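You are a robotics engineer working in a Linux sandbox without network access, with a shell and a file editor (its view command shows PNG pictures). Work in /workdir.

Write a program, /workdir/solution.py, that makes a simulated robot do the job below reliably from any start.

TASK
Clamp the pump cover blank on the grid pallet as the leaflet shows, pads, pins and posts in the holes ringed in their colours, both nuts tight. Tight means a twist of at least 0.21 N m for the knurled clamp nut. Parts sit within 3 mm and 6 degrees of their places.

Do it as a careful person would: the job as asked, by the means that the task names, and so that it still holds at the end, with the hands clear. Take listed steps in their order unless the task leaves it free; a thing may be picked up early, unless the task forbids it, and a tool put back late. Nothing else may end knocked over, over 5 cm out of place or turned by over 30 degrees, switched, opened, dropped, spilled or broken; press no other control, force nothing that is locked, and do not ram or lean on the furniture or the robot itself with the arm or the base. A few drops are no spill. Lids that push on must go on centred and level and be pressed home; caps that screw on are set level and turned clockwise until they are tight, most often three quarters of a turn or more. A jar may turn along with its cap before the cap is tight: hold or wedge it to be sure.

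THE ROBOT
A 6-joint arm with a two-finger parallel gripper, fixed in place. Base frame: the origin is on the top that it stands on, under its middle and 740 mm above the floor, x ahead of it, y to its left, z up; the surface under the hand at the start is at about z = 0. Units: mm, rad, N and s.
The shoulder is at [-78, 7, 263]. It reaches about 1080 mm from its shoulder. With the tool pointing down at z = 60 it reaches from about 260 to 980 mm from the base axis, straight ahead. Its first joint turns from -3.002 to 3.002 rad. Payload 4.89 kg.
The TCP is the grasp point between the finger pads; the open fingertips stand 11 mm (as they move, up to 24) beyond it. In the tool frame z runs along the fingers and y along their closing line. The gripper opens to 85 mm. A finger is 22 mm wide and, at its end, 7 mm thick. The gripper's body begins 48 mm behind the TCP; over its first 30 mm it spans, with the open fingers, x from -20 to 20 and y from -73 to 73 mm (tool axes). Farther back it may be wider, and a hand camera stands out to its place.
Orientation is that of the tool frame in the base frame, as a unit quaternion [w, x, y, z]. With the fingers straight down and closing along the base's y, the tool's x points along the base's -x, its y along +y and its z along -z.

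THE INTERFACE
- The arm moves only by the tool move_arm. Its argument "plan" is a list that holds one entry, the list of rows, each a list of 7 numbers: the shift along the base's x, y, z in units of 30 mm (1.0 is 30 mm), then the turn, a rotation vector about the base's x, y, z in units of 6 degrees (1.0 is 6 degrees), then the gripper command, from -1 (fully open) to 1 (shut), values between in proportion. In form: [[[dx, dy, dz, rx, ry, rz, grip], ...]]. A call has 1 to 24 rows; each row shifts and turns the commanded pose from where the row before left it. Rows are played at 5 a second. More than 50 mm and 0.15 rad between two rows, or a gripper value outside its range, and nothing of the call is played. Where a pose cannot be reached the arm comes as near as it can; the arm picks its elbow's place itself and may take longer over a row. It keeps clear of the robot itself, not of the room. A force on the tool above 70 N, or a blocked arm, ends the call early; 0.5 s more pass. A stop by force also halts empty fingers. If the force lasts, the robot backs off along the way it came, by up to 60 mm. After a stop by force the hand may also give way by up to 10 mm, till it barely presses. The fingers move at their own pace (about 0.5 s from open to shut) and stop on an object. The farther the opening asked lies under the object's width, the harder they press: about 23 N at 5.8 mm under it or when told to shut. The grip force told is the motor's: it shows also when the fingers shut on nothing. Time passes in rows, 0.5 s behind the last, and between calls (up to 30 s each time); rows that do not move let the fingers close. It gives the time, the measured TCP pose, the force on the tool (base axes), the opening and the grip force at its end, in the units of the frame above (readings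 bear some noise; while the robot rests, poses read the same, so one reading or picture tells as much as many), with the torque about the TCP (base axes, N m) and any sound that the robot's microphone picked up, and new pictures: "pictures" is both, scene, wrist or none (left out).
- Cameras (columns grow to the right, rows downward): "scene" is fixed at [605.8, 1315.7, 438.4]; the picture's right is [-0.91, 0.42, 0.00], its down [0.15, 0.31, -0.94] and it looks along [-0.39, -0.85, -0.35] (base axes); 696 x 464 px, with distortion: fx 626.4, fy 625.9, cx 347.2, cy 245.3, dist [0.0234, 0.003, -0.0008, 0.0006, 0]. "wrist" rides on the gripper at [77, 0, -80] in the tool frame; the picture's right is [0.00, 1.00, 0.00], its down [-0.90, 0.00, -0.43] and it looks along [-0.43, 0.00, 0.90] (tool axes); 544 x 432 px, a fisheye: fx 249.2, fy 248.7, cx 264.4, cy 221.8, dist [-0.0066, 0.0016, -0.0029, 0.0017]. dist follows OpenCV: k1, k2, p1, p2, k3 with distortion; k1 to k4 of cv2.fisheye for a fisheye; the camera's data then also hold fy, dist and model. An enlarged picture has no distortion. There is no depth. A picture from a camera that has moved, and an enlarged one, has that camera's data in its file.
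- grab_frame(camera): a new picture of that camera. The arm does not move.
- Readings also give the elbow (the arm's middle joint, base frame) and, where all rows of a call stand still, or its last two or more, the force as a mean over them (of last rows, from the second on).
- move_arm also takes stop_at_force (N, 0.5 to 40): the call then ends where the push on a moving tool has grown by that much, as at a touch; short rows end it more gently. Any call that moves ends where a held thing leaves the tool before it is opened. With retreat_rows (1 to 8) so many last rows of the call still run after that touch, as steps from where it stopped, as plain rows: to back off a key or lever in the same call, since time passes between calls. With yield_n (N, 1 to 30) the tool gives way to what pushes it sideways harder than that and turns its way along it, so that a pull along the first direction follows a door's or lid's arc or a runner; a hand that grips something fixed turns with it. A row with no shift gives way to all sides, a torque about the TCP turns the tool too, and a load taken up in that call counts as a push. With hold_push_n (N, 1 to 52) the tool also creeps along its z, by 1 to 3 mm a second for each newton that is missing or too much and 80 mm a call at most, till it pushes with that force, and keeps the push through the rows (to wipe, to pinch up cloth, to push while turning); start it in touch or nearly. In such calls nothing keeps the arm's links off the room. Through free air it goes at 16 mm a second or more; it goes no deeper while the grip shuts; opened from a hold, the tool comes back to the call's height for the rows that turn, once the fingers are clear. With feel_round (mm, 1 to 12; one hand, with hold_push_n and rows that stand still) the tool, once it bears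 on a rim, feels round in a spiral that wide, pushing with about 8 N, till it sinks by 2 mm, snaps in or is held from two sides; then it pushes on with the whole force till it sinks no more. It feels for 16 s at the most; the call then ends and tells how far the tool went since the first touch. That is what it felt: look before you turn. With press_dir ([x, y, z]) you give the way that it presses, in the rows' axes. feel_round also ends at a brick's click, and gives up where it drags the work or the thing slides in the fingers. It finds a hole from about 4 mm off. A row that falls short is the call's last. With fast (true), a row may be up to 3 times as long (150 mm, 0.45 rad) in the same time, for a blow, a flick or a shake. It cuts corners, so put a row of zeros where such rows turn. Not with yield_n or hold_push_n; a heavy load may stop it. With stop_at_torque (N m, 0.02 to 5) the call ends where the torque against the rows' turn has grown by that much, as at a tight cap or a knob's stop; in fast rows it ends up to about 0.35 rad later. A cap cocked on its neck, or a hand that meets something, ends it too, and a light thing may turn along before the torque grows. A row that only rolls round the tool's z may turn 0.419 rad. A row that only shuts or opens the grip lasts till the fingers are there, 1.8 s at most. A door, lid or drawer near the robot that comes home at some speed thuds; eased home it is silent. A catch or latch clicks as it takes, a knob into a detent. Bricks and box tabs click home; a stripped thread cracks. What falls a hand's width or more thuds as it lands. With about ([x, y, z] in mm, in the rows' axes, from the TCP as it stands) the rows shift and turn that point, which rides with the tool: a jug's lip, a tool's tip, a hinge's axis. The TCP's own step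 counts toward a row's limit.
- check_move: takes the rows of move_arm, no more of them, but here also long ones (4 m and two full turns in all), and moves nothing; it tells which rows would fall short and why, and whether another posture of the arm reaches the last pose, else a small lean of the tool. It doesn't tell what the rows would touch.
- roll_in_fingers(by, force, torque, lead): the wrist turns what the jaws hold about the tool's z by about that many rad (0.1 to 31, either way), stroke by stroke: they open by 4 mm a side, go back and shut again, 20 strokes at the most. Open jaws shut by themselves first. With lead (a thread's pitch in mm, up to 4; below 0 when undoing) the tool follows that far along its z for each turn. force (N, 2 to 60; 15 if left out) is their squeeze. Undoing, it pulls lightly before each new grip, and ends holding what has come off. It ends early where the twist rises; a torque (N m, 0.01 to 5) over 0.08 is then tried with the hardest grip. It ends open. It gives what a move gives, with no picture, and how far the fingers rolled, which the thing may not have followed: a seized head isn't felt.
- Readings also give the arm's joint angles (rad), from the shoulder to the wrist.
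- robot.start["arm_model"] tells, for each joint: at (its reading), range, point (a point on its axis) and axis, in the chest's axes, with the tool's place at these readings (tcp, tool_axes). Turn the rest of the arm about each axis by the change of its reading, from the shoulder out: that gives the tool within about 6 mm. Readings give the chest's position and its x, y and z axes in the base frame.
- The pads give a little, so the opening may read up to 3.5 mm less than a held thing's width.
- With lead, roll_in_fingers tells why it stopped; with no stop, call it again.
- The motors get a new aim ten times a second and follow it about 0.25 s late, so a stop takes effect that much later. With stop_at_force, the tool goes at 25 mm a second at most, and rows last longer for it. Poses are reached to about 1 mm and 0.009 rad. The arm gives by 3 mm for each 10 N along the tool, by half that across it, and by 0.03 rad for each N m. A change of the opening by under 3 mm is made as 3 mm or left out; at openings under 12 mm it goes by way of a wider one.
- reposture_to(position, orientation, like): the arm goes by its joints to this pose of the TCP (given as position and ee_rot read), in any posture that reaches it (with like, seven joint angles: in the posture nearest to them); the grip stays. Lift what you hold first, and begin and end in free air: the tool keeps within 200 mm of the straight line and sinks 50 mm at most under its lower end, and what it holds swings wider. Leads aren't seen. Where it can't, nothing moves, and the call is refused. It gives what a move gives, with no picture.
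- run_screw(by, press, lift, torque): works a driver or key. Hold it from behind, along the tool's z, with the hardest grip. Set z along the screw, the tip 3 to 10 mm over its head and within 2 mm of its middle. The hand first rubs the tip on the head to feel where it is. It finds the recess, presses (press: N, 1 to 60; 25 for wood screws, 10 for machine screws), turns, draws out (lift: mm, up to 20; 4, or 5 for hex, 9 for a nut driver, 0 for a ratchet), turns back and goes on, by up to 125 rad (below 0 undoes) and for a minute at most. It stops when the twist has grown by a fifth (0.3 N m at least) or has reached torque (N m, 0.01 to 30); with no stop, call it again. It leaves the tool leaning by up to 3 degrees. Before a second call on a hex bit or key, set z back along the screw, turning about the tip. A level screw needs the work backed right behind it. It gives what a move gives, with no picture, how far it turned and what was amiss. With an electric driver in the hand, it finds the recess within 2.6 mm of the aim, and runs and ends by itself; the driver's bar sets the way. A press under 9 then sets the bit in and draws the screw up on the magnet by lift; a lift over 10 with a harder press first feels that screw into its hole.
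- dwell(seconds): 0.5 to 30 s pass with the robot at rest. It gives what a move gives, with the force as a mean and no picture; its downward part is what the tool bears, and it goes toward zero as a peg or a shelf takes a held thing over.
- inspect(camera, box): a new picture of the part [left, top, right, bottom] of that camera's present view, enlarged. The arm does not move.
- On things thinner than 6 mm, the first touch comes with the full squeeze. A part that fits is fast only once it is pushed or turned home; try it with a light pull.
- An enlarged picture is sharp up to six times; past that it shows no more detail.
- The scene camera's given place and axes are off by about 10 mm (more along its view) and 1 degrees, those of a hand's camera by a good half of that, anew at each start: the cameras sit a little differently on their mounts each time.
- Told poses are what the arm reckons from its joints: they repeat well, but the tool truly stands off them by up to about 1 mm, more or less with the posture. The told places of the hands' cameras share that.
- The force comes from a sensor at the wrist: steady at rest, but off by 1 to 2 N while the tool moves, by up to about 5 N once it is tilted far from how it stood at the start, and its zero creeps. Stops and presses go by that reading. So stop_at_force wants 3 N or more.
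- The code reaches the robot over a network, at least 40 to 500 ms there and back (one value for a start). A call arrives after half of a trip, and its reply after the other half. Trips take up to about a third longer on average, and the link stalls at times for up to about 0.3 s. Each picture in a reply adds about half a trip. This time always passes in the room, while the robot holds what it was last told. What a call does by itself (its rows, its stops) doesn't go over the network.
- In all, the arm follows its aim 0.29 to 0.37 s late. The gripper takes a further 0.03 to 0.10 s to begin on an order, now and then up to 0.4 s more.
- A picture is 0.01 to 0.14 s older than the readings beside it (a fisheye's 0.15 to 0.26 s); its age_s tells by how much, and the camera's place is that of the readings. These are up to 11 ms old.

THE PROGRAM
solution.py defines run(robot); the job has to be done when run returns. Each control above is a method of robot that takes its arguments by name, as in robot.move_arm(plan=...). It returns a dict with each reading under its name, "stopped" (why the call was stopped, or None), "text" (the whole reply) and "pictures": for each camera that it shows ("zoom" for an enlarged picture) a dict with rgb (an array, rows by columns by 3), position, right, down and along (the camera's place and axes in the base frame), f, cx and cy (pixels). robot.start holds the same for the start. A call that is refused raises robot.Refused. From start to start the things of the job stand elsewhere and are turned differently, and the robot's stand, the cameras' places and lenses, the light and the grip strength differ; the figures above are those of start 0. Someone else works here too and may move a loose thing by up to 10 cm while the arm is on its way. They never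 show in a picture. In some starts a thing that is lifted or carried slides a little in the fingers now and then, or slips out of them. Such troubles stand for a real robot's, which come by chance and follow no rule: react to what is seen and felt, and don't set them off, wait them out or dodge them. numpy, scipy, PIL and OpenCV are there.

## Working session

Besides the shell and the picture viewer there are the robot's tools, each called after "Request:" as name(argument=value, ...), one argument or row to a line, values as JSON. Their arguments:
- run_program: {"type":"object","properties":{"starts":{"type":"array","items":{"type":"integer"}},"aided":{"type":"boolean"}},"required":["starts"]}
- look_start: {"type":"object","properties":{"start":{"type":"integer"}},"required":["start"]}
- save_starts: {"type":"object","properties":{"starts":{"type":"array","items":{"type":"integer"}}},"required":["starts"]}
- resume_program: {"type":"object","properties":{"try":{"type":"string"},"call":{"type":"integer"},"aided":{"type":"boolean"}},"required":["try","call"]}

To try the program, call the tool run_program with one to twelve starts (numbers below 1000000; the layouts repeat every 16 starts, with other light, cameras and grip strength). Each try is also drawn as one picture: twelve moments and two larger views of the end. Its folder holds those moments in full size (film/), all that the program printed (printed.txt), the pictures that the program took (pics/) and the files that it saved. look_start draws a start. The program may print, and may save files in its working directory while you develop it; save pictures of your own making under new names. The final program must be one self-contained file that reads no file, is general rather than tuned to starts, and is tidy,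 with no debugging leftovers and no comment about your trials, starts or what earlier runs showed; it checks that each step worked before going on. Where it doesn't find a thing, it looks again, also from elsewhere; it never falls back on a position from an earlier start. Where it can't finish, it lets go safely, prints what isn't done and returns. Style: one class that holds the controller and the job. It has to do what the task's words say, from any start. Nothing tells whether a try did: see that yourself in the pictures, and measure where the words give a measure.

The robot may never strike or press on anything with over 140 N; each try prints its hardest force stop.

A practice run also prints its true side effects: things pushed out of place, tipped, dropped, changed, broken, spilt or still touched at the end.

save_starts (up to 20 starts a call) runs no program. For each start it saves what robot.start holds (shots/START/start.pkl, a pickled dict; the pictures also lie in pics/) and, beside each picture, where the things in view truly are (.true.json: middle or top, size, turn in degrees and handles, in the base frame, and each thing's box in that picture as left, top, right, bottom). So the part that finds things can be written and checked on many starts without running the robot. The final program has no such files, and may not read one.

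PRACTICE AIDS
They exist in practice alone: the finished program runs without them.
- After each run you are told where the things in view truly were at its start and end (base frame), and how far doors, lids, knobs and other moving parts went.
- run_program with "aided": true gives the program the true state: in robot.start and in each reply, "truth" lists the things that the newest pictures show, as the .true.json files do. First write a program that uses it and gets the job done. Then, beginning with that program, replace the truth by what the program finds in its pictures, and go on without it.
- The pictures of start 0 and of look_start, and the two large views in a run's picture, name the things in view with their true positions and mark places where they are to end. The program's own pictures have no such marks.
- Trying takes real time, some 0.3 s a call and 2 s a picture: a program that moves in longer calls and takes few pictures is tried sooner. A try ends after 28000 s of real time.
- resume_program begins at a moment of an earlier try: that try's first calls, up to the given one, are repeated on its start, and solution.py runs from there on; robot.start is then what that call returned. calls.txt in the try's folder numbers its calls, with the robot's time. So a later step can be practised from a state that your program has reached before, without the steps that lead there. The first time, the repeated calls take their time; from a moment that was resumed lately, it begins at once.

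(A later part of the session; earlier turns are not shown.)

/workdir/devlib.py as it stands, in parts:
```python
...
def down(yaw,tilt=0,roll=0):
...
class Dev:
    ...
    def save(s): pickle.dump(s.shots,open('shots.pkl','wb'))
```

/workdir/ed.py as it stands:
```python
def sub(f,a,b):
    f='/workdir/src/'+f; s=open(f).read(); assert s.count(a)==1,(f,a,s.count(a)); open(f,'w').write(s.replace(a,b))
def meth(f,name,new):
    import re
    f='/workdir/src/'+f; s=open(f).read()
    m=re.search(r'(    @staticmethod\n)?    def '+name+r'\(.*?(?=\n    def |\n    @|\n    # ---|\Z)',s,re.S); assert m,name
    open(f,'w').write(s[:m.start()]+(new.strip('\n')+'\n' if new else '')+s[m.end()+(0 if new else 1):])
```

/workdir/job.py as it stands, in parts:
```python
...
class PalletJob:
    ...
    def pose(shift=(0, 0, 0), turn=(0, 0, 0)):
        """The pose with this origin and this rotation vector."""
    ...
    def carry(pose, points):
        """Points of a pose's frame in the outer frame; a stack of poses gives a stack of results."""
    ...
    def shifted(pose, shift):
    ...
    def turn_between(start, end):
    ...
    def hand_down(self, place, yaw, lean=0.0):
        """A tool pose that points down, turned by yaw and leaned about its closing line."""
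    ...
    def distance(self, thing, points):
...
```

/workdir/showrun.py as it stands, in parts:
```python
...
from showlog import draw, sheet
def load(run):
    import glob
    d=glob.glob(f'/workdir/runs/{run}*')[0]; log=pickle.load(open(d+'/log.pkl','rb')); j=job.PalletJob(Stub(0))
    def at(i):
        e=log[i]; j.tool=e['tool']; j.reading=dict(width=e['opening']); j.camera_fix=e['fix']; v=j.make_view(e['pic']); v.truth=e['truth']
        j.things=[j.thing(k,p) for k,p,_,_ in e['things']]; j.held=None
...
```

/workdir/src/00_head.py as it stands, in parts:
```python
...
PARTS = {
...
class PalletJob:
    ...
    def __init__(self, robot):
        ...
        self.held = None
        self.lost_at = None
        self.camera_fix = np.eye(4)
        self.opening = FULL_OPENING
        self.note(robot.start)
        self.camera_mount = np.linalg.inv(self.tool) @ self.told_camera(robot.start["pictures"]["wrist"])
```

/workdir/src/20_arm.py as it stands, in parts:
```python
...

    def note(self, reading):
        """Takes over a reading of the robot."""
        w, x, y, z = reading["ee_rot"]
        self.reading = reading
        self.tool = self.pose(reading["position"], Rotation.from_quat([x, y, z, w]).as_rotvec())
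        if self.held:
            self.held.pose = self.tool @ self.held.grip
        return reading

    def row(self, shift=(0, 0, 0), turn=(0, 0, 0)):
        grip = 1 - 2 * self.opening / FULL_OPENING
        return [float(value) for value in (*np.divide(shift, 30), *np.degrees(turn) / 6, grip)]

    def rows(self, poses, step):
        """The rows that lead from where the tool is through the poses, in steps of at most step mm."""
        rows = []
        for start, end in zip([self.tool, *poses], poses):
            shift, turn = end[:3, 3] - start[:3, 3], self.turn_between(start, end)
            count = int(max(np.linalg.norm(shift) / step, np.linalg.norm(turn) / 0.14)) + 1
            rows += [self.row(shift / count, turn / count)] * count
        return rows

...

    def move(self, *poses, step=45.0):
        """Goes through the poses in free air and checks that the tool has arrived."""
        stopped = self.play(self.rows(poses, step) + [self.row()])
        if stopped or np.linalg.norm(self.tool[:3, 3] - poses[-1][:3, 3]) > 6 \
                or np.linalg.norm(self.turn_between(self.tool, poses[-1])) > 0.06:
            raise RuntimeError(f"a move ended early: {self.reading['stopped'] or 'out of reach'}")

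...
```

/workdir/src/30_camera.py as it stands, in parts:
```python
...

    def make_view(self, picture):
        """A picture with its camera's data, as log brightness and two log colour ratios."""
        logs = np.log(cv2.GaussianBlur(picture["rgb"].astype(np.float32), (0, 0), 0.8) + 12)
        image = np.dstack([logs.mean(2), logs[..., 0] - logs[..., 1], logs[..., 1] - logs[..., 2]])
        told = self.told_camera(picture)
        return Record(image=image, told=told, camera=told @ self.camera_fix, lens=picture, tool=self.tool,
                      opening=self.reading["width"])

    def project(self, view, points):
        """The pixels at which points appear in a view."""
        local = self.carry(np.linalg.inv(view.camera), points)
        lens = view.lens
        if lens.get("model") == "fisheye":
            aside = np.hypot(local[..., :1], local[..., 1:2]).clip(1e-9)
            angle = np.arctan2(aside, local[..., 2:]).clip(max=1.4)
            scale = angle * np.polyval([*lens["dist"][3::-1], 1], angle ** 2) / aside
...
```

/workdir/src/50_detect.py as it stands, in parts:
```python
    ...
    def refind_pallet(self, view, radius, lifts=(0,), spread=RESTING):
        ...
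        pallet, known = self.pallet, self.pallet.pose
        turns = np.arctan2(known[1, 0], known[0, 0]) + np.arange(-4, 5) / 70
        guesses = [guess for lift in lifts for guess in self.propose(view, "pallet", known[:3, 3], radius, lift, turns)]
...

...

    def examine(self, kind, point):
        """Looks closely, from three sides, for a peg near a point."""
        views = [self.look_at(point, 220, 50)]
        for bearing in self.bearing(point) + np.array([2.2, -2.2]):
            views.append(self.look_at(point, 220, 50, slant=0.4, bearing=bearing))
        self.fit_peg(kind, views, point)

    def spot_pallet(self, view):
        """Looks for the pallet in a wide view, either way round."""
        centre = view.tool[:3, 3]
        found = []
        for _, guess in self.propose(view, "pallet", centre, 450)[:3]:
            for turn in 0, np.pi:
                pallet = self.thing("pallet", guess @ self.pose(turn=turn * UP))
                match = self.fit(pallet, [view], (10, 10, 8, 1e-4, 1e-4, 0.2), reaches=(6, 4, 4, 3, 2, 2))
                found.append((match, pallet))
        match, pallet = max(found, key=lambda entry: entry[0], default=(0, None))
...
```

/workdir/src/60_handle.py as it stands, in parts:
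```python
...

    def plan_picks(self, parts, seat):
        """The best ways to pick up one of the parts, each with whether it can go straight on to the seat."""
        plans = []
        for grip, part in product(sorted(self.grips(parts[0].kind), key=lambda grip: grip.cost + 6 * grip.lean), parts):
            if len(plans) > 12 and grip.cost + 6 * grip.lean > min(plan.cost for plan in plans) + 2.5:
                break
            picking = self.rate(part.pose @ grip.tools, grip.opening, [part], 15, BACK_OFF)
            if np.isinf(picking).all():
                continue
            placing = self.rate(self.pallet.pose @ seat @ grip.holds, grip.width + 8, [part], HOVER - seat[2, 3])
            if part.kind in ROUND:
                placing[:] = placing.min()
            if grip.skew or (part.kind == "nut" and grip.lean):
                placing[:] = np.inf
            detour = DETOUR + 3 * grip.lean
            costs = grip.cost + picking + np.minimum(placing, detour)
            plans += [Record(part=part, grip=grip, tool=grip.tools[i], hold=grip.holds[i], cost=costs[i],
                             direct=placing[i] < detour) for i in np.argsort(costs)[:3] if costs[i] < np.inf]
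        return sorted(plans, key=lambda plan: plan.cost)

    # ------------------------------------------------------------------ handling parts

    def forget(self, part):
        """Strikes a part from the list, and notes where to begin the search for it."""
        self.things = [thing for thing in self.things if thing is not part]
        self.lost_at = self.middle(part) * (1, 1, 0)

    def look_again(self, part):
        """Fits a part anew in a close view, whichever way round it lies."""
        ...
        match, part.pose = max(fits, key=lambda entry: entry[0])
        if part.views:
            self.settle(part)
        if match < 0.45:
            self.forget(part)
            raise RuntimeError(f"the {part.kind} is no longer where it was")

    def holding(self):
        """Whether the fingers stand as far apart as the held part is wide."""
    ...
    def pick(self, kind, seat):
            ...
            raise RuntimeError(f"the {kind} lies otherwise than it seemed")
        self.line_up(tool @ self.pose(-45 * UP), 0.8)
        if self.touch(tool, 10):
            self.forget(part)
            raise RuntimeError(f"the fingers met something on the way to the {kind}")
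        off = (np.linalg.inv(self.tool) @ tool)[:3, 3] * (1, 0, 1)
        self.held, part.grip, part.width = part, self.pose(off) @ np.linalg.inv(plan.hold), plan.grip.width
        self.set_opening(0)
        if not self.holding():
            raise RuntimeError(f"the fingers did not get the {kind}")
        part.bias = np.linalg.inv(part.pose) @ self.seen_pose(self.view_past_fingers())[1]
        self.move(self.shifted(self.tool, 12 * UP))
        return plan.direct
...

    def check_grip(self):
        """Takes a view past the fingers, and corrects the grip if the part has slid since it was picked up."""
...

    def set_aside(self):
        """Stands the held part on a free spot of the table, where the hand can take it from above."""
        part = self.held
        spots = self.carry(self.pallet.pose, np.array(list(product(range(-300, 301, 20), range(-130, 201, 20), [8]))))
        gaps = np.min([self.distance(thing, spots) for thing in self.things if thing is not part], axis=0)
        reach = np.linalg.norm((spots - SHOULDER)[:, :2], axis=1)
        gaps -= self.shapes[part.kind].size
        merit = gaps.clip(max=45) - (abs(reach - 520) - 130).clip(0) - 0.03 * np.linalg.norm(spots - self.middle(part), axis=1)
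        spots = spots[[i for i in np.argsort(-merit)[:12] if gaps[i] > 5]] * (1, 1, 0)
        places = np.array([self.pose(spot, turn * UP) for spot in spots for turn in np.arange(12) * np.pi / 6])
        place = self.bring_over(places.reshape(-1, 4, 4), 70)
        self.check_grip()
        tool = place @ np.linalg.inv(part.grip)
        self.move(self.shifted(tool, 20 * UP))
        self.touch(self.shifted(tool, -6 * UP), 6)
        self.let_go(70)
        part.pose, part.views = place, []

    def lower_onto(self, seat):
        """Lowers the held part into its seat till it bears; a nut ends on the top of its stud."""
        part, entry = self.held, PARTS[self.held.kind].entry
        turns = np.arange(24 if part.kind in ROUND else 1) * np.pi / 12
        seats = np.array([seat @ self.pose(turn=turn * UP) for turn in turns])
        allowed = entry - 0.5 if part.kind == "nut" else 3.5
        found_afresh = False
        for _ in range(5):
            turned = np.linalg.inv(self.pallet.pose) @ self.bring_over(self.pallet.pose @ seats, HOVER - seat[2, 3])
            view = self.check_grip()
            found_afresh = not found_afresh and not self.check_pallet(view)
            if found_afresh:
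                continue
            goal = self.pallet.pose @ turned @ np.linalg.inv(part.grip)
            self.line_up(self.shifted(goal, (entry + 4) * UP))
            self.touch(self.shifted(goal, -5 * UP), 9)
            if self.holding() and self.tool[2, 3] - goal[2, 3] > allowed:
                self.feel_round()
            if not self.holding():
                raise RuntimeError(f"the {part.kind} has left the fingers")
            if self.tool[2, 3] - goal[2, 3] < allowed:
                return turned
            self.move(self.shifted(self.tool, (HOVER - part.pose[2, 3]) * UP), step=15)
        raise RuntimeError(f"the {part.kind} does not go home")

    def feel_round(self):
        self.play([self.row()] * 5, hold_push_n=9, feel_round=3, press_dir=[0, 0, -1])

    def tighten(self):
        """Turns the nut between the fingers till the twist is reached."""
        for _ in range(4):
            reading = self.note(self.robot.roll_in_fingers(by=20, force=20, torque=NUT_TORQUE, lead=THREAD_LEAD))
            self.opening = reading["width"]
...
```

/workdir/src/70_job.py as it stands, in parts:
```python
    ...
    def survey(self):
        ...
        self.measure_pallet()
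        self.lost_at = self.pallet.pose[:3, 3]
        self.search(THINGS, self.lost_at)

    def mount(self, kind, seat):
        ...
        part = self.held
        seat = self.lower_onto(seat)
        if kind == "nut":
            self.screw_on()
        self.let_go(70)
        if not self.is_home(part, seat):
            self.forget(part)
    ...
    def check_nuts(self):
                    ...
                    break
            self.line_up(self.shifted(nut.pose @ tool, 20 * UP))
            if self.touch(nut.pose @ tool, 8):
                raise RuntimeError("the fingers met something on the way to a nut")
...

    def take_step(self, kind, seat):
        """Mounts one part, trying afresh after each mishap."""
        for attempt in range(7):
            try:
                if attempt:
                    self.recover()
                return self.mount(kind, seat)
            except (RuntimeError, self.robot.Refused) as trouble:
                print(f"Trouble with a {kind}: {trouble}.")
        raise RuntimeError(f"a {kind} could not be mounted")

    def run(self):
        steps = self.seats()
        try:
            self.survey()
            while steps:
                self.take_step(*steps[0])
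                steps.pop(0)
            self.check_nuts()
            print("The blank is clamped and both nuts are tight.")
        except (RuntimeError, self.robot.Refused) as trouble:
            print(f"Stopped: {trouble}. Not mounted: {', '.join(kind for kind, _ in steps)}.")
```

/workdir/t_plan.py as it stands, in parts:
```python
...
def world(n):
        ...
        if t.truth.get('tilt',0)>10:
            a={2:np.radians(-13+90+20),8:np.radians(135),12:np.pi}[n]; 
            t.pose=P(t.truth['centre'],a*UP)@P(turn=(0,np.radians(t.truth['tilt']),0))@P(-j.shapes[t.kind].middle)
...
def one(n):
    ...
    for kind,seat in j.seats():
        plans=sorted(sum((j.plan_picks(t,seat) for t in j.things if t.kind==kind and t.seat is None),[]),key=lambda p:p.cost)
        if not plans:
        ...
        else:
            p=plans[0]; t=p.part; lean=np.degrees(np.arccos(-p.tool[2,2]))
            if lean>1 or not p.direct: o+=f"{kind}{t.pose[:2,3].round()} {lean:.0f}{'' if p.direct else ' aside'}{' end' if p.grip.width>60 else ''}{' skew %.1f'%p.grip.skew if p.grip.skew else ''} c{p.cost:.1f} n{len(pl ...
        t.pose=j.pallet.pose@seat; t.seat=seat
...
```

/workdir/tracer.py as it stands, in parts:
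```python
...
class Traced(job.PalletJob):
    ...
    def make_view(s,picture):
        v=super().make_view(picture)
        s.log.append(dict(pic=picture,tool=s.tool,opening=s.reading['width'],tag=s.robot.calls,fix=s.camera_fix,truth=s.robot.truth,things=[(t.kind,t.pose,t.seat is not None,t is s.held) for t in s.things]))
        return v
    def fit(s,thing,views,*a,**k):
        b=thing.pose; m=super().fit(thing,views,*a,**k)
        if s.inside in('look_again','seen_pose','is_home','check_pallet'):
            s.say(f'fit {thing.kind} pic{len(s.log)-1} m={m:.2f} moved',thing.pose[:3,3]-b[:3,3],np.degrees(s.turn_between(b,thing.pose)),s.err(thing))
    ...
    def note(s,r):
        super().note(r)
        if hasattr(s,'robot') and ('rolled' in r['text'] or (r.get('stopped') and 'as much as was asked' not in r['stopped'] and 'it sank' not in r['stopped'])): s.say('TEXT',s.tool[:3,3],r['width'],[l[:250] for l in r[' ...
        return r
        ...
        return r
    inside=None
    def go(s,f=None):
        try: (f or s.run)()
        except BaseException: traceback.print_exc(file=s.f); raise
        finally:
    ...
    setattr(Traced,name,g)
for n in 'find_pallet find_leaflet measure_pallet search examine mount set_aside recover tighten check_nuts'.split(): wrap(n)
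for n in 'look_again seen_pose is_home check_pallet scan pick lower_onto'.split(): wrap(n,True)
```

```bash
cd /workdir && cat > solution.py <<'EOF'
import sys
sys.path.insert(0,'/workdir')
from tracer import *
def run(robot):
    j=Traced(robot)
    def f():
        j.find_pallet(); j.find_leaflet(); j.measure_pallet()
        deck=j.carry(j.pallet.pose,18*UP); v=j.look_at(deck,200,130); known=j.pallet.pose
        rng=np.random.default_rng(1); cmd=np.zeros(3); out=[]
        for i in range(30):
            d=[rng.uniform(-6,6,3),np.r_[rng.uniform(-.7,.7,2),0],np.r_[rng.uniform(-.7,.7,2),8*(-1)**i]][i//10]
            j.play([j.row(d/2)]*2+[j.row()]); cmd+=d; T=j.tool
            r=robot.inspect(camera='wrist',box=[150,60,390,300]); v=j.make_view(r['pictures']['zoom'])
            j.pallet.pose=known; j.fit(j.pallet,[v],(3,3,0.01,1e-5,1e-5,1e-5),reaches=(2,1.5,1,.7,.7))
            out.append(np.r_[cmd,T[:3,3],r.get('position',[0,0,0]),(v.told@np.linalg.inv(j.camera_mount))[:3,3],(j.pallet.pose-known)[:3,3]])
        np.save('out.npy',out); j.say(list(r))
    j.go(f)
EOF
```

```text
(no output)
```

Request:
run_program(
  starts=[10],
)

```text
start 10: the program ran to its end; ended at 121 s after 96 calls; force stops 0; side effects: none; picture: runs/017_start10/film.png
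truly, at the start (base frame, mm): rest pad middle [856.0, -55.0, 16.0], turned 108.0 degrees; rest pad middle [553.0, -305.0, 16.0], turned -97.0 degrees; rest pad middle [594.0, -331.0, 16.0], turned -20.0 degrees; locating pin middle [610.0, -274.0, 24.0], turned 93.0 degrees; locating pin middle [635.0, -310.0, 24.0], turned -105.0 degrees; heel post middle [771.0, -13.0, 26.0], turned 133.0 degrees; heel post middle [542.0, -259.0, 26.0], turned 113.0 degrees; pump cover blank middle [279.0, -96.0, 17.0], turned 167.0 degrees; clamp arm middle [168.0, -70.0, 8.0], turned -98.0 degrees; thick washer middle [424.0, -290.0, 5.0], turned -68.0 degrees; clamp arm middle [201.0, -427.0, 8.0], turned -131.0 degrees; thick washer middle [483.0, -62.0, 5.0], turned 92.0 degrees; knurled clamp nut middle [478.0, -286.0, 7.0], turned 133.0 degrees; knurled clamp nut middle [265.0, -232.0, 7.0], turned 171.0 degrees; grid pallet middle [500.0, -172.0, 42.0], turned 180.0 degrees; pin holder middle [760.0, -200.0, 9.0], turned 180.0 degrees
truly, at the end (base frame, mm): rest pad middle [856.0, -55.0, 16.0], turned 108.0 degrees; rest pad middle [553.0, -305.0, 16.0], turned -97.0 degrees; rest pad middle [594.0, -331.0, 16.0], turned -20.0 degrees; locating pin middle [610.0, -274.0, 24.0], turned 93.0 degrees; locating pin middle [635.0, -310.0, 24.0], turned -105.0 degrees; heel post middle [771.0, -13.0, 26.0], turned 133.0 degrees; heel post middle [542.0, -259.0, 26.0], turned 113.0 degrees; pump cover blank middle [279.0, -96.0, 17.0], turned 167.0 degrees; clamp arm middle [168.0, -70.0, 8.0], turned -98.0 degrees; thick washer middle [424.0, -290.0, 5.0], turned -68.0 degrees; clamp arm middle [201.0, -427.0, 8.0], turned -131.0 degrees; thick washer middle [483.0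, -62.0, 5.0], turned 92.0 degrees; knurled clamp nut middle [478.0, -286.0, 7.0], turned 133.0 degrees; knurled clamp nut middle [265.0, -232.0, 7.0], turned 171.0 degrees; grid pallet middle [500.0, -172.0, 42.0], turned 180.0 degrees; pin holder middle [760.0, -200.0, 9.0], turned 180.0 degrees
```

```bash
cd /workdir && tail -2 runs/017_start10/trace.txt; python3 - <<'EOF'
import numpy as np
np.set_printoptions(precision=2,suppress=True,linewidth=200)
o=np.load('runs/017_start10/out.npy'); cmd,rd,r2,cam,mv=(o[:,3*i:3*i+3] for i in range(5))
for a in range(3):
    s=slice(10*a,10*a+10)
    print('reading-cmd',(rd-cmd)[s].std(0),'cam-cmd',(cam-cmd)[s].std(0),'reading-cam',(rd-cam)[s].std(0),'vision-cam',mv[s].std(0),'r2-rd',(r2-rd)[s].std(0))
print(np.c_[cmd,cam-cam[10]+cmd[10],rd-cam][9:21])
EOF
```

```text
[  66    120s  107r] ['stopped', 'text', '1.73 times; it has an f, cx and cy of its own', 'pictures']
[  66    120s  107r] end
reading-cmd [0.29 0.19 0.27] cam-cmd [0.23 0.17 0.27] reading-cam [0.13 0.13 0.09] vision-cam [0.07 0.12 0.  ] r2-rd [4.75 3.17 5.34]
reading-cmd [0.19 0.37 0.07] cam-cmd [0.32 0.39 0.06] reading-cam [0.16 0.1  0.07] vision-cam [0.11 0.07 0.  ] r2-rd [0.3  0.46 0.07]
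reading-cmd [0.26 0.27 0.17] cam-cmd [0.29 0.2  0.17] reading-cam [0.21 0.18 0.18] vision-cam [0.1  0.12 0.  ] r2-rd [0.49 0.39 3.92]
[[ 6.84 13.06  1.4   6.73 13.19  1.4   0.21  1.04  0.05]
 [ 6.74 13.19  1.4   6.74 13.19  1.4   0.21  0.94  0.05]
 [ 6.96 12.83  1.4   6.73 13.19  1.4   0.21  0.94  0.05]
 [ 6.49 12.66  1.4   6.72 13.19  1.4   0.22  0.94  0.05]
 [ 6.16 12.55  1.4   5.94 12.58  1.59  0.3   0.85 -0.05]
 [ 6.06 13.06  1.4   5.94 12.69  1.5   0.3   0.74 -0.05]
 [ 6.76 12.7   1.4   6.93 13.37  1.38  0.02  0.76 -0.04]
 [ 6.24 12.53  1.4   5.84 12.56  1.47  0.5   0.77  0.08]
 [ 6.55 12.34  1.4   5.84 12.56  1.47  0.51  0.76  0.07]
 [ 6.29 12.08  1.4   6.69 11.97  1.48  0.05  0.96 -0.14]
 [ 6.43 12.66  1.4   6.69 11.97  1.48  0.05  1.06 -0.03]
 [ 6.83 12.37  9.4   7.12 12.48  9.59 -0.37  1.05 -0.65]]
```

```bash
cd /workdir && python3 - <<'EOF'
from ed import *
F='20_arm.py'
meth(F,'note','''
    def note(self, reading):
        """Takes over a reading of the robot."""
        w, x, y, z = reading["ee_rot"]
        self.reading = reading
        self.measured = self.pose(reading["position"], Rotation.from_quat([x, y, z, w]).as_rotvec())
        self.put_tool(self.measured)
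        return reading

    def put_tool(self, pose):
        self.tool = pose
        if self.held:
            self.held.pose = pose @ self.held.grip

    def arrived(self, goal):
        """Whether the tool is at the goal. A reading is noisier than a move, so one that agrees is passed over."""
        miss = np.linalg.norm(self.measured[:3, 3] - goal[:3, 3]) + 100 * np.linalg.norm(self.turn_between(self.measured, goal))
        if miss < 2.5:
            self.put_tool(goal)
        return miss < 9
''')
meth(F,'move','''
    def move(self, *poses, step=45.0):
        """Goes through the poses in free air and checks that the tool has arrived."""
        if self.play(self.rows(poses, step) + [self.row()]) or not self.arrived(poses[-1]):
            raise RuntimeError(f"a move ended early: {self.reading['stopped'] or 'out of reach'}")
''')
meth(F,'touch','''
    def touch(self, goal, force):
        """Goes slowly toward a pose and tells whether the tool met something on the way."""
        return self.play(self.rows([goal], 3.0), stop_at_force=force) or not self.arrived(goal)
''')
F='30_camera.py'
meth(F,'told_camera','''
    @staticmethod
    def squared(pose):
        """The nearest pose with truly square axes."""
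        u, _, v = np.linalg.svd(pose[:3, :3])
        return np.vstack([np.c_[u @ v, pose[:3, 3]], [0, 0, 0, 1]])
''')
meth(F,'make_view','''
    def make_view(self, picture):
        """A picture with its camera's data, as log brightness and two log colour ratios.

        The camera's told place is steadier than a reading, so the tool's pose is taken from it.
        """
        told = self.squared(np.array([picture[key] for key in ("right", "down", "along", "position")]).T)
        self.mounts.append(np.linalg.inv(self.measured) @ told)
        self.camera_mount = self.squared(np.mean(self.mounts, axis=0))
        self.put_tool(told @ np.linalg.inv(self.camera_mount))
        logs = np.log(cv2.GaussianBlur(picture["rgb"].astype(np.float32), (0, 0), 0.8) + 12)
        image = np.dstack([logs.mean(2), logs[..., 0] - logs[..., 1], logs[..., 1] - logs[..., 2]])
        return Record(image=image, told=told, camera=told @ self.camera_fix, lens=picture, tool=self.tool,
                      opening=self.reading["width"])
''')
sub('00_head.py','''        self.camera_mount = np.linalg.inv(self.tool) @ self.told_camera(robot.start["pictures"]["wrist"])
''','''        self.make_view(robot.start["pictures"]["wrist"])
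''')
sub('00_head.py','''        self.camera_fix = np.eye(4)
''','''        self.mounts = []
        self.camera_fix = np.eye(4)
''')
s=open('showrun.py').read()
s=s.replace("    def at(i):\n","    j.mounts=[np.linalg.inv(e.get('measured',e['tool']))@told(e['pic']) for e in log]*3\n    def at(i):\n        j.held=None; j.measured=log[i].get('measured',log[i]['tool'])\n").replace("def load(run):","def told(p): return job.PalletJob.squared(np.array([p[k] for k in ('right','down','along','position')]).T)\ndef load(run):")
open('showrun.py','w').write(s)
s=open('tracer.py').read()
s=s.replace("dict(pic=picture,tool=s.tool,","dict(pic=picture,tool=s.tool,measured=s.measured,")
open('tracer.py','w').write(s)
EOF
./build.sh; python3 t_grip.py
```

```text
1259 job.py
pad gain [ 0  0  0  0  0  1  1  2  4  5  6  8 11 12 13 14 35] min me 0.54 | synth rms x,z [1.3 2. ] max [4.8 7.1] min m 0.33
pin gain [ 1  1  1  2  3  4  7  8 17 22 27] min me 0.52 | synth rms x,z [1.5 2.6] max [4.5 6. ] min m 0.40
blank gain [0 1 1 3 5] min me 0.61 | synth rms x,z [0.4 0.6] max [0.6 1.6] min m 0.62
post gain [ 1  2  2  2  3  3  4  5 27] min me 0.50 | synth rms x,z [1.  1.3] max [2.5 2.8] min m 0.67
arm gain [ 0  1  1  2  5 10 10 12 13 16] min me 0.46 | synth rms x,z [1.1 2.4] max [2.8 6.7] min m 0.23
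washer gain [ 0  0  0  1  1  2  2 34] min me 0.33 | synth rms x,z [0.7 1.4] max [2.9 4.5] min m 0.36
nut gain [ 0  0  1  1  3  5  5  7  8 11] min me 0.66 | synth rms x,z [1.8 1.7] max [5.3 4.8] min m 0.43
[('start2', 26, 'pad', 0.7, 0.78), ('start2', 35, 'pin', 0.56, 0.84), ('start4', 20, 'pad', 0.54, 0.89), ('start4', 36, 'pin', 0.78, 0.86), ('start8', 18, 'pad', 0.75, 0.87), ('start8', 50, 'arm', 0.63, 0.79), ('start8', 57, 'arm', 0.62, 0.74), ('start8', 65, 'washer', 0.33, 0.68), ('start8', 69, 'nut', 0.88, 0.96), ('start10', 26, 'pad', 0.65, 0.78), ('start10', 50, 'arm', 0.64, 0.78), ('start10', 54, 'arm', 0.69, 0.79), ('start10', 70, 'nut', 0.66, 0.78), ('start12', 43, 'pad', 0.71, 0.86), ('start12', 51, 'pad', 0.64, 0.75), ('start12', 55, 'pin', 0.59, 0.82), ('start12', 59, 'pin', 0.52, 0.7), ('start12', 71, 'post', 0.5, 0.78), ('start12', 75, 'arm', 0.79, 0.89)]
```

```bash
cd /workdir && python3 - <<'EOF'
from ed import *
F='50_detect.py'
meth(F,'settle','''
    def settle(self, peg):
        """Squares up the pose of a peg that nearly rests on the table; from then on one view will do for it."""
        shape, axis = self.shapes[peg.kind], peg.pose[:3, 2]
        tilt = np.arccos(axis[2].clip(-1, 1))
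        square = round(2 * tilt / np.pi) * np.pi / 2
        flat = abs(tilt - square) < 0.12
        peg.pose = (self.pose(self.middle(peg), np.arctan2(axis[1], axis[0]) * UP)
                    @ self.pose(turn=(0, square if flat else tilt, 0)) @ self.pose(-shape.middle))
        lowest = self.carry(peg.pose, np.vstack([shape.corners, 0 * UP]))[:, 2].min()
        if lowest < 3:
            peg.pose = self.shifted(peg.pose, -lowest * UP)
            peg.views = [] if flat else peg.views
''')
meth(F,'examine','''
    def look_round(self, point, radius):
        """Close views of a point from above and from two sides."""
        views = [self.look_at(point, 220, radius)]
        for bearing in self.bearing(point) + np.array([2.2, -2.2]):
            views.append(self.look_at(point, 220, radius, slant=0.4, bearing=bearing))
        return views
''')
meth(F,'fit_peg','''
    def examine(self, kind, point):
        """Looks closely for a peg that stands, lies or leans near a point, and adds it."""
        peg, found = self.thing(kind, None, self.look_round(point, 50)), []
        masks = [self.silhouette(view, kind) for view in peg.views]
        ways = [(np.pi / 2, turn) for turn in np.arange(12) * np.pi / 6] + [(0, 0), (np.pi, 0)]
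        for (tilt, turn), middle in product(ways, self.patches(peg.views[0], kind, point, 45, point[2])):
            peg.pose = self.pose(middle, turn * UP) @ self.pose(turn=(0, tilt, 0))
            peg.pose = peg.pose @ self.pose(-1.1 * self.shapes[kind].middle)
            self.fit(peg, masks, FREE, reaches=(9, 7, 5, 5, 4, 3, 2, 1))
            found.append((self.fit(peg, peg.views, FREE, reaches=(2, 1.5, 1, 0.7)), peg.pose))
        match, peg.pose = max(found, key=lambda entry: entry[0], default=(0, None))
        if match > 0.5:
            self.settle(peg)
            self.add(peg)
''')
meth(F,'scan','''
    def borne(self, point):
        """Whether the table or a known thing is right under a point."""
        return point[2] < 1 or any(self.distance(thing, (point - 2 * UP)[None])[0] < 0 for thing in self.things)

    def scan(self, view, kinds, centre, radius, lift=0.0):
        """Adds the things of these kinds that a view shows within radius of centre, resting at that height."""
        found = []
        for kind in kinds:
            guesses = [(score, self.thing(kind, pose)) for score, pose in self.propose(view, kind, centre, radius, lift)
                       if score > 0.5 and self.borne(pose[:3, 3])]
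            middles = np.reshape([self.middle(thing) for _, thing in guesses], (-1, 3))
            for (score, thing), shown in zip(guesses, self.visible(view, middles)):
                if shown and self.has_its_colour(view, thing):
                    match = self.fit(thing, [view], RESTING, reaches=(2.5, 2, 1.2, 0.8))
                    if match > 0.55 and score + match > 1.25:
                        found.append((match + score / 2 + (self.shapes[kind].size > 30), thing))
        for _, thing in sorted(found, key=lambda entry: -entry[0]):
            refuted = any(old.kind == thing.kind and np.linalg.norm((old.pose - thing.pose)[:3, 3]) < 6
                          for old in self.refuted)
            if not refuted and self.match(thing, [view]) > 0.55:
                self.add(thing)
''')
meth(F,'search','''
    def search(self, wanted, centre, lifts=(0.0,)):
        """Searches outward from centre, at these heights, till all things of the wanted kinds are known.

        A first round looks straight down. A second one looks at a slant, and gives what a close
        view has refuted another chance.
        """
        spots, ring = self.table_spots(), 35 * np.array([(1, 0, 0), (0, 1, 0), (-1, 0, 0), (0, -1, 0)])
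        for slant in 0, 0.4:
            unseen, examined = spots, []
            if slant and self.missing(wanted):
                self.refuted = []
            while self.missing(wanted) and len(unseen) > 3:
                urgency = np.exp(-np.linalg.norm(unseen - centre, axis=1) / 250)
                target = spots[((np.linalg.norm(spots[:, None] - unseen, axis=2) < 150) @ urgency).argmax()]
                seen = np.linalg.norm(unseen - target, axis=1) < 150
                try:
                    view = self.look_at(target, 400, 200, slant)
                    seen |= np.all([self.visible(view, unseen + aside) for aside in ring], axis=0)
                    for lift in lifts:
                        self.scan(view, self.missing(wanted) if lift else THINGS, target, 240, lift)
                    for lift, kind in product(lifts, PEGS):
                        for point in self.patches(view, kind, target, 220, lift + 10):
                            if kind in self.missing(wanted) and self.borne(point - 10 * UP) \\
                                    and all(np.linalg.norm(point - old) > 15 for old in examined):
                                examined.append(point)
                                self.examine(kind, point)
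                except RuntimeError as trouble:
                    print(f"Cannot look at {target[:2].round()}: {trouble}.")
                unseen = unseen[~seen]
''')
sub(F,'np.arange(-4, 5) / 70','np.arange(-radius // 5, radius // 5 + 1) / 70')
sub('00_head.py','''        self.lost_at = None
''','''        self.lost = None
        self.refuted = []
''')
F='60_handle.py'
meth(F,'grips','''
    def grip(self, kind, tool, turns, width, cost, along=0.0, skew=0.0):
        """One style of grip: the tool's poses in the part's frame, for each turn about the part's axis.

        A skewed grip comes at the part out of true, and turns it into line as the fingers shut.
        """
        tools, holds = (np.array([self.pose((along, 0, 0), (turn + aside) * UP) @ tool for turn in turns])
                        for aside in (skew, 0))
        opening = min((width + 28 * abs(np.sin(skew))) / np.cos(skew) + 12, FULL_OPENING)
        lean = np.arccos(np.clip(-tool[2, 2], -1, 1))
        cost += 4 * abs(skew) + 0.6 * (tool[2, 0] < -1e-6)
        direct = not skew and lean < (0.01 if kind == "nut" else 1)
        return Record(tools=tools, holds=holds, width=width, opening=opening, lean=lean, cost=cost, direct=direct)

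    def grips(self, kind):
        """The ways to take a part. The hand may lean; a peg that is not upright may also be taken crosswise."""
        part, grips = PARTS[kind], []
        all_round, either_way = np.arange(24) * np.pi / 12, np.array([0, np.pi])

        def leaning(lean, width, corner=None):
            corner = corner or np.clip((2.5 if part.tips < 10 else 6) / (np.tan(abs(lean)) + 1e-6), 4, 11)
            side = 1 if lean > 0 else -1
            return self.hand_down((side * corner, 0, part.tips), 0, lean) @ self.pose((side * 11, 0, -self.fingertip(width)))

        for lean in [0.0] + [side * lean for lean in (0.1, 0.2, 0.35, 0.5, 0.65, 0.8, 0.95) for side in (1, -1)]:
            if kind == "arm":
                grips += [self.grip(kind, leaning(lean, part.width), either_way, part.width, 0.3 * (along != -8), along, skew)
                          for skew in (0, 0.3, -0.3, 0.6, -0.6) for along in (-8, -22, 10)]
                grips.append(self.grip(kind, leaning(lean, 80), either_way + np.pi / 2, 80, 3))
            else:
                grips.append(self.grip(kind, leaning(lean, part.width), all_round, part.width, 0))
            if kind in PEGS and abs(lean) > 0.6:
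                grips += [self.grip(kind, leaning(lean, part.width, corner), all_round, part.width, 0.05 * corner)
                          for corner in (8, 11)]
        if kind in PEGS:
            body = self.shapes[kind].solids[1]
            for slant, side, along in product((-0.4, 0, 0.4, 0.8), (1, -1), (0, 8, -8)):
                depth = (part.width / 2 - 2.5 - 11 * abs(np.sin(slant))) / np.cos(slant)
                tool = self.hand_down(((body.low + body.high) / 2 + along) * UP, 0, side * (np.pi / 2 + slant))
                tool = tool @ self.pose((depth - self.fingertip(part.width)) * UP)
                grips.append(self.grip(kind, tool, all_round, part.width, 3 + 0.1 * abs(along)))
        return grips
''')
meth(F,'plan_picks','''
    def plan_picks(self, parts, seat):
        """The best ways to pick up one of the parts, each with whether it can go straight on to the seat."""
        def least_cost(grip):
            return grip.cost + 6 * min(grip.lean, 1)

        plans = []
        for grip, part in product(sorted(self.grips(parts[0].kind), key=least_cost), parts):
            if len(plans) > 12 and least_cost(grip) > min(plan.cost for plan in plans) + 2.5:
                break
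            picking = self.rate(part.pose @ grip.tools, grip.opening, [part], 15, BACK_OFF)
            placing = np.full(len(picking), np.inf)
            if grip.direct and picking.min() < np.inf:
                placing = self.rate(self.pallet.pose @ seat @ grip.holds, grip.width + 8, [part], HOVER - seat[2, 3])
            if part.kind in ROUND:
                placing[:] = placing.min()
            detour = DETOUR + 3 * grip.lean
            costs = grip.cost + picking + np.minimum(placing, detour)
            plans += [Record(part=part, grip=grip, tool=grip.tools[i], hold=grip.holds[i], cost=costs[i],
                             direct=placing[i] < detour) for i in np.argsort(costs)[:3] if costs[i] < np.inf]
        return sorted(plans, key=lambda plan: plan.cost)
''')
meth(F,'forget','''
    def forget(self, part):
        """Strikes a part from the list; the search for it begins where it was last known."""
        self.things = [thing for thing in self.things if thing is not part]
        self.lost = part
''')
sub(F,'''        if match < 0.45:
            self.forget(part)
''','''        if match < 0.45:
            part.pose = known
            self.forget(part)
            self.refuted.append(part)
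''')
sub(F,'''        if part.views:
            self.settle(part)
''','''        if part.views and part.kind in PEGS:
            self.settle(part)
''')
sub(F,"        self.line_up(tool @ self.pose(-45 * UP), 0.8)\n","        self.move(tool @ self.pose(-45 * UP), step=15)\n")
sub(F,'''        off = (np.linalg.inv(self.tool) @ tool)[:3, 3] * (1, 0, 1)
        self.held, part.grip, part.width = part, self.pose(off) @ np.linalg.inv(plan.hold), plan.grip.width
''','''        self.held, part.grip, part.width = part, np.linalg.inv(plan.hold), plan.grip.width
''')
sub(F,'''        part.bias = np.linalg.inv(part.pose) @ self.seen_pose(self.view_past_fingers())[1]
''','')
meth(F,'seen_pose','')
meth(F,'line_up','')
meth(F,'check_grip','''
    def check_grip(self, view):
        """Tells whether a view shows that the held part has slid along the pads, and notes where to."""
        if not self.holding():
            raise RuntimeError(f"the {self.held.kind} has left the fingers")
        part, known, closing = self.held, self.held.pose, self.tool[:3, 1]
        onward = np.cross(closing, UP) / np.linalg.norm(np.cross(closing, UP))
        axes = np.c_[onward, closing, np.cross(onward, closing)]
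        best = max(self.fit(part, [view], (0.6, 0.2, 0.6, 0.003, 0.015, 0.003), axes, (2, 1.5, 1, 0.7)) + 0.1, 0.55)
        slid = False
        for x, z in product((0, -5, 5), (0, -5, 5, -10)):
            if best < 0.78 or x == z == 0:
                part.pose = self.shifted(known, axes @ (x, 0, z))
                match = self.fit(part, [view], (4, 0.2, 4, 0.003, 0.08, 0.003), axes, (4, 3, 2, 1.5, 1, 0.7, 0.7))
                if match > best:
                    best, slid, part.grip = match, True, np.linalg.inv(self.tool) @ part.pose
        self.put_tool(self.tool)
        return slid
''')
meth(F,'set_aside','''
    def set_aside(self):
        """Puts the held part on a free spot of the table: upright, or lying if it is held crosswise."""
        part, size = self.held, self.shapes[self.held.kind].size
        spots = self.carry(self.pallet.pose, np.array(list(product(range(-300, 301, 20), range(-130, 201, 20), [8]))))
        gaps = np.min([self.distance(thing, spots) for thing in self.things if thing is not part], axis=0) - size
        remote = (abs(np.linalg.norm((spots - SHOULDER)[:, :2], axis=1) - 520) - 130).clip(0)
        merit = gaps.clip(max=60) - remote - 0.03 * np.linalg.norm(spots - self.middle(part), axis=1)
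        places = np.array([self.pose(spots[i] * (1, 1, 0), turn * UP) for i in np.argsort(-merit)[:12] if gaps[i] > 5
                           for turn in np.arange(12) * np.pi / 6]).reshape(-1, 4, 4)
        if part.kind in PEGS and part.grip[2, 2] > -0.45:
            lying = self.pose((0, 0, part.width / 2), (0, np.pi / 2, 0)) @ self.pose(-size * UP)
            places = places[self.rate(places @ self.hand_down(20 * UP, 0, 0.65), 30, [part], 15, BACK_OFF) < np.inf]
            closing = part.grip[1, :2]
            level = [self.pose(turn=(np.arctan2(closing[0], closing[1]) + turn) * UP) for turn in (0, np.pi)]
            places = np.vstack([places @ lying @ turn for turn in level])
        place = self.bring_over(places, 70)
        self.check_grip(self.view_past_fingers())
        tool = place @ np.linalg.inv(part.grip)
        self.move(self.shifted(tool, 20 * UP))
        self.touch(self.shifted(tool, -10 * UP), 6)
        self.let_go(70)
        part.pose, part.views = place, []
''')
meth(F,'lower_onto','''
    def lower_onto(self, seat):
        """Lowers the held part into its seat till it bears; a nut ends on the top of its stud."""
        part, entry = self.held, PARTS[self.held.kind].entry
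        seats = np.array([seat @ self.pose(turn=step * np.pi / 12 * UP) for step in range(24 if part.kind in ROUND else 1)])

        def too_high():
            if not self.holding():
                raise RuntimeError(f"the {part.kind} has left the fingers")
            return part.pose[2, 3] - (self.pallet.pose @ seat)[2, 3] > (entry - 0.5 if part.kind == "nut" else 3.5)

        found_afresh = False
        for _ in range(3):
            turned = np.linalg.inv(self.pallet.pose) @ self.bring_over(self.pallet.pose @ seats, HOVER - seat[2, 3])
            view = self.view_past_fingers()
            if self.check_grip(view) and part.kind == "nut":
                raise RuntimeError("the nut has slid off the middle of the fingers")
            found_afresh = not found_afresh and not self.check_pallet(view)
            if found_afresh:
                continue
            goal = self.pallet.pose @ turned @ np.linalg.inv(part.grip)
            self.move(self.shifted(goal, (HOVER - seat[2, 3]) * UP), self.shifted(goal, (entry + 9) * UP), step=15)
            self.touch(self.shifted(goal, -6 * UP), 9)
            if too_high():
                self.feel_round()
            if too_high():
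                self.check_grip(self.view_past_fingers())
            if not too_high():
                return
            self.move(self.shifted(self.tool, (HOVER - part.pose[2, 3]) * UP), step=15)
        raise RuntimeError(f"the {part.kind} does not go home")
''')
meth(F,'is_home','''
    def shows_in(self, part, seat):
        """Whether a close view from where the hand is shows the part in its seat."""
        part.pose = self.pallet.pose @ seat
        view = self.close_view(self.middle(part), self.shapes[part.kind].size + 15)
        return self.fit(part, [view], (0.4, 0.4, 0.3, 0.003, 0.003, 0.01), reaches=(1.5, 1, 0.7)) > 0.6

    def examine_seat(self, kind, seat):
        """Looks from three sides for a part that is in a seat or perched on it, and adds it."""
        self.check_pallet(self.look_at(self.carry(self.pallet.pose, DECK * UP), 300, 140))
        home, found = self.pallet.pose @ seat, []
        part = self.thing(kind, home)
        part.views = self.look_round(self.middle(part), self.shapes[kind].size + 25)
        for rise in np.arange(0, PARTS[kind].entry + 3, 4):
            part.pose = self.shifted(home, rise * UP)
            found.append((self.fit(part, part.views, (1.5, 1.5, 3, 0.04, 0.04, 0.04)), part.pose))
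        match, part.pose = max(found, key=lambda entry: entry[0])
        if match > 0.55:
            self.things.append(part)
            if np.linalg.norm((part.pose - home)[:3, 3]) < 2 and np.linalg.norm(self.turn_between(home, part.pose)) < 0.07:
                part.seat = seat
''')
F='70_job.py'
sub(F,'''        self.lost_at = self.pallet.pose[:3, 3]
        self.search(THINGS, self.lost_at)''','''        self.search(THINGS, self.pallet.pose[:3, 3])''')
sub(F,"        seat = self.lower_onto(seat)\n","        self.lower_onto(seat)\n")
sub(F,"self.is_home(part, seat)","self.shows_in(part, seat)")
sub(F,"            self.line_up(self.shifted(nut.pose @ tool, 20 * UP))\n","            self.move(self.shifted(nut.pose @ tool, 20 * UP), step=15)\n")
meth(F,'recover','''
    def recover(self, kind, seat):
        """After a mishap: puts down what is still held, frees the hand, and finds what has gone astray."""
        if self.holding():
            if np.linalg.norm(self.held.pose[:2, 3] - (self.pallet.pose @ seat)[:2, 3]) < 10:
                self.move(self.shifted(self.tool, max(0.0, HOVER - self.held.pose[2, 3]) * UP), step=15)
            self.set_aside()
        if self.held:
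            self.forget(self.held)
            self.held = None
            self.set_opening(max(self.reading["width"], self.lost.width) + 8)
        centre = self.middle(self.lost) if self.lost else self.pallet.pose[:3, 3]
        if self.lost and np.linalg.norm((centre - (self.pallet.pose @ seat)[:3, 3])[:2]) < 30 and self.missing([kind]):
            self.examine_seat(kind, seat)
        self.search(self.missing(PARTS), centre * (1, 1, 0), lifts=(0.0, DECK, PARTS["arm"].seat))
        self.lost = None
''')
meth(F,'take_step','''
    def take_step(self, kind, seat):
        """Gets one part into its seat, trying afresh after each mishap."""
        for attempt in range(8):
            try:
                if attempt:
                    self.recover(kind, seat)
                if not any(thing.seat is seat for thing in self.things):
                    self.mount(kind, seat)
                return
            except (RuntimeError, self.robot.Refused) as trouble:
                print(f"Setback with the {kind}: {trouble}.")
        raise RuntimeError(f"the {kind} could not be mounted")

    def withdraw(self):
        """Puts down what is still held and takes the hand clear."""
        try:
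            if self.holding():
                self.set_aside()
            self.travel([self.shifted(self.tool, rise * UP) for rise in (120, 60)]
                        + [self.tool @ self.pose(-100 * UP)])
        except (RuntimeError, self.robot.Refused) as trouble:
            print(f"The hand stays where it is: {trouble}.")
''')
open('/workdir/src/'+F,'a').write("        self.withdraw()\n")
s=open('/workdir/tracer.py').read()
import re
s=re.sub(r"    def check_grip\(s\):.*?return v\n","""    def check_grip(s,v):
        g=s.held.grip; old,s.inside=s.inside,None; r=super().check_grip(v); s.inside=old
        s.say('SLID' if r else 'grip',(s.held.grip-g)[:3,3],np.degrees(s.turn_between(g,s.held.grip)),s.err(s.held)); return r
""",s,flags=re.S)
s=re.sub(r"    def line_up\(s,goal.*?\n.*?\n","",s)
s=s.replace("'look_again','seen_pose','is_home','check_pallet'","'look_again','shows_in','check_pallet','examine_seat'").replace("'look_again seen_pose is_home","'look_again shows_in").replace("search examine mount","search examine examine_seat mount")
s=s.replace("    inside=None\n","""    inside=None
    quick=False
    def seats(s): return [x for x in super().seats() if not(s.quick and x[0]=='nut')]
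""")
s=s.replace("        if hasattr(s,'robot') and","        if False or hasattr(s,'robot') and")
open('/workdir/tracer.py','w').write(s)
s=open('/workdir/t_plan.py').read()
s=s.replace("{' skew %.1f'%p.grip.skew if p.grip.skew else ''}","{' op %.0f'%p.grip.opening}").replace("sorted(sum((j.plan_picks(t,seat) for t in j.things if t.kind==kind and t.seat is None),[]),key=lambda p:p.cost)","j.plan_picks([t for t in j.things if t.kind==kind and t.seat is None],seat)").replace("2:np.radians(-13+90+20)","2:np.radians(-103)").replace("np.arccos(-p.tool[2,2])","p.grip.lean")
open('/workdir/t_plan.py','w').write(s)
EOF
./build.sh; python3 t_plan.py 2 12 13 8
```

```text
1318 job.py
2: blank[270. -90.] 20 op 52 c3.2 n24; post[ 763. -248.] 90 aside op 30 c10.9 n17; arm[ 166. -122.] 46 end op 85 c12.7 n2; t7
12: blank[ 195. -220.] 11 op 52 c1.8 n21; post[ 573. -228.] 54 op 30 c7.5 n34; arm[  75. -239.] 54 aside op 58 c14.8 n2; t6
13: blank[ 196. -178.] 20 op 52 c3.1 n22; arm[ -52. -277.] 46 aside op 44 c11.1 n15; arm[  83. -263.] 46 aside op 58 c12.5 n5; t6
8: pad[577. 320.] 54 op 32 c8.9 n48; blank[247. -44.] 20 op 52 c3.2 n21; arm[ 196. -173.] 20 aside op 34 c5.7 n94; nut[279. 178.] 6 aside op 42 c3.8 n36; t7
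```

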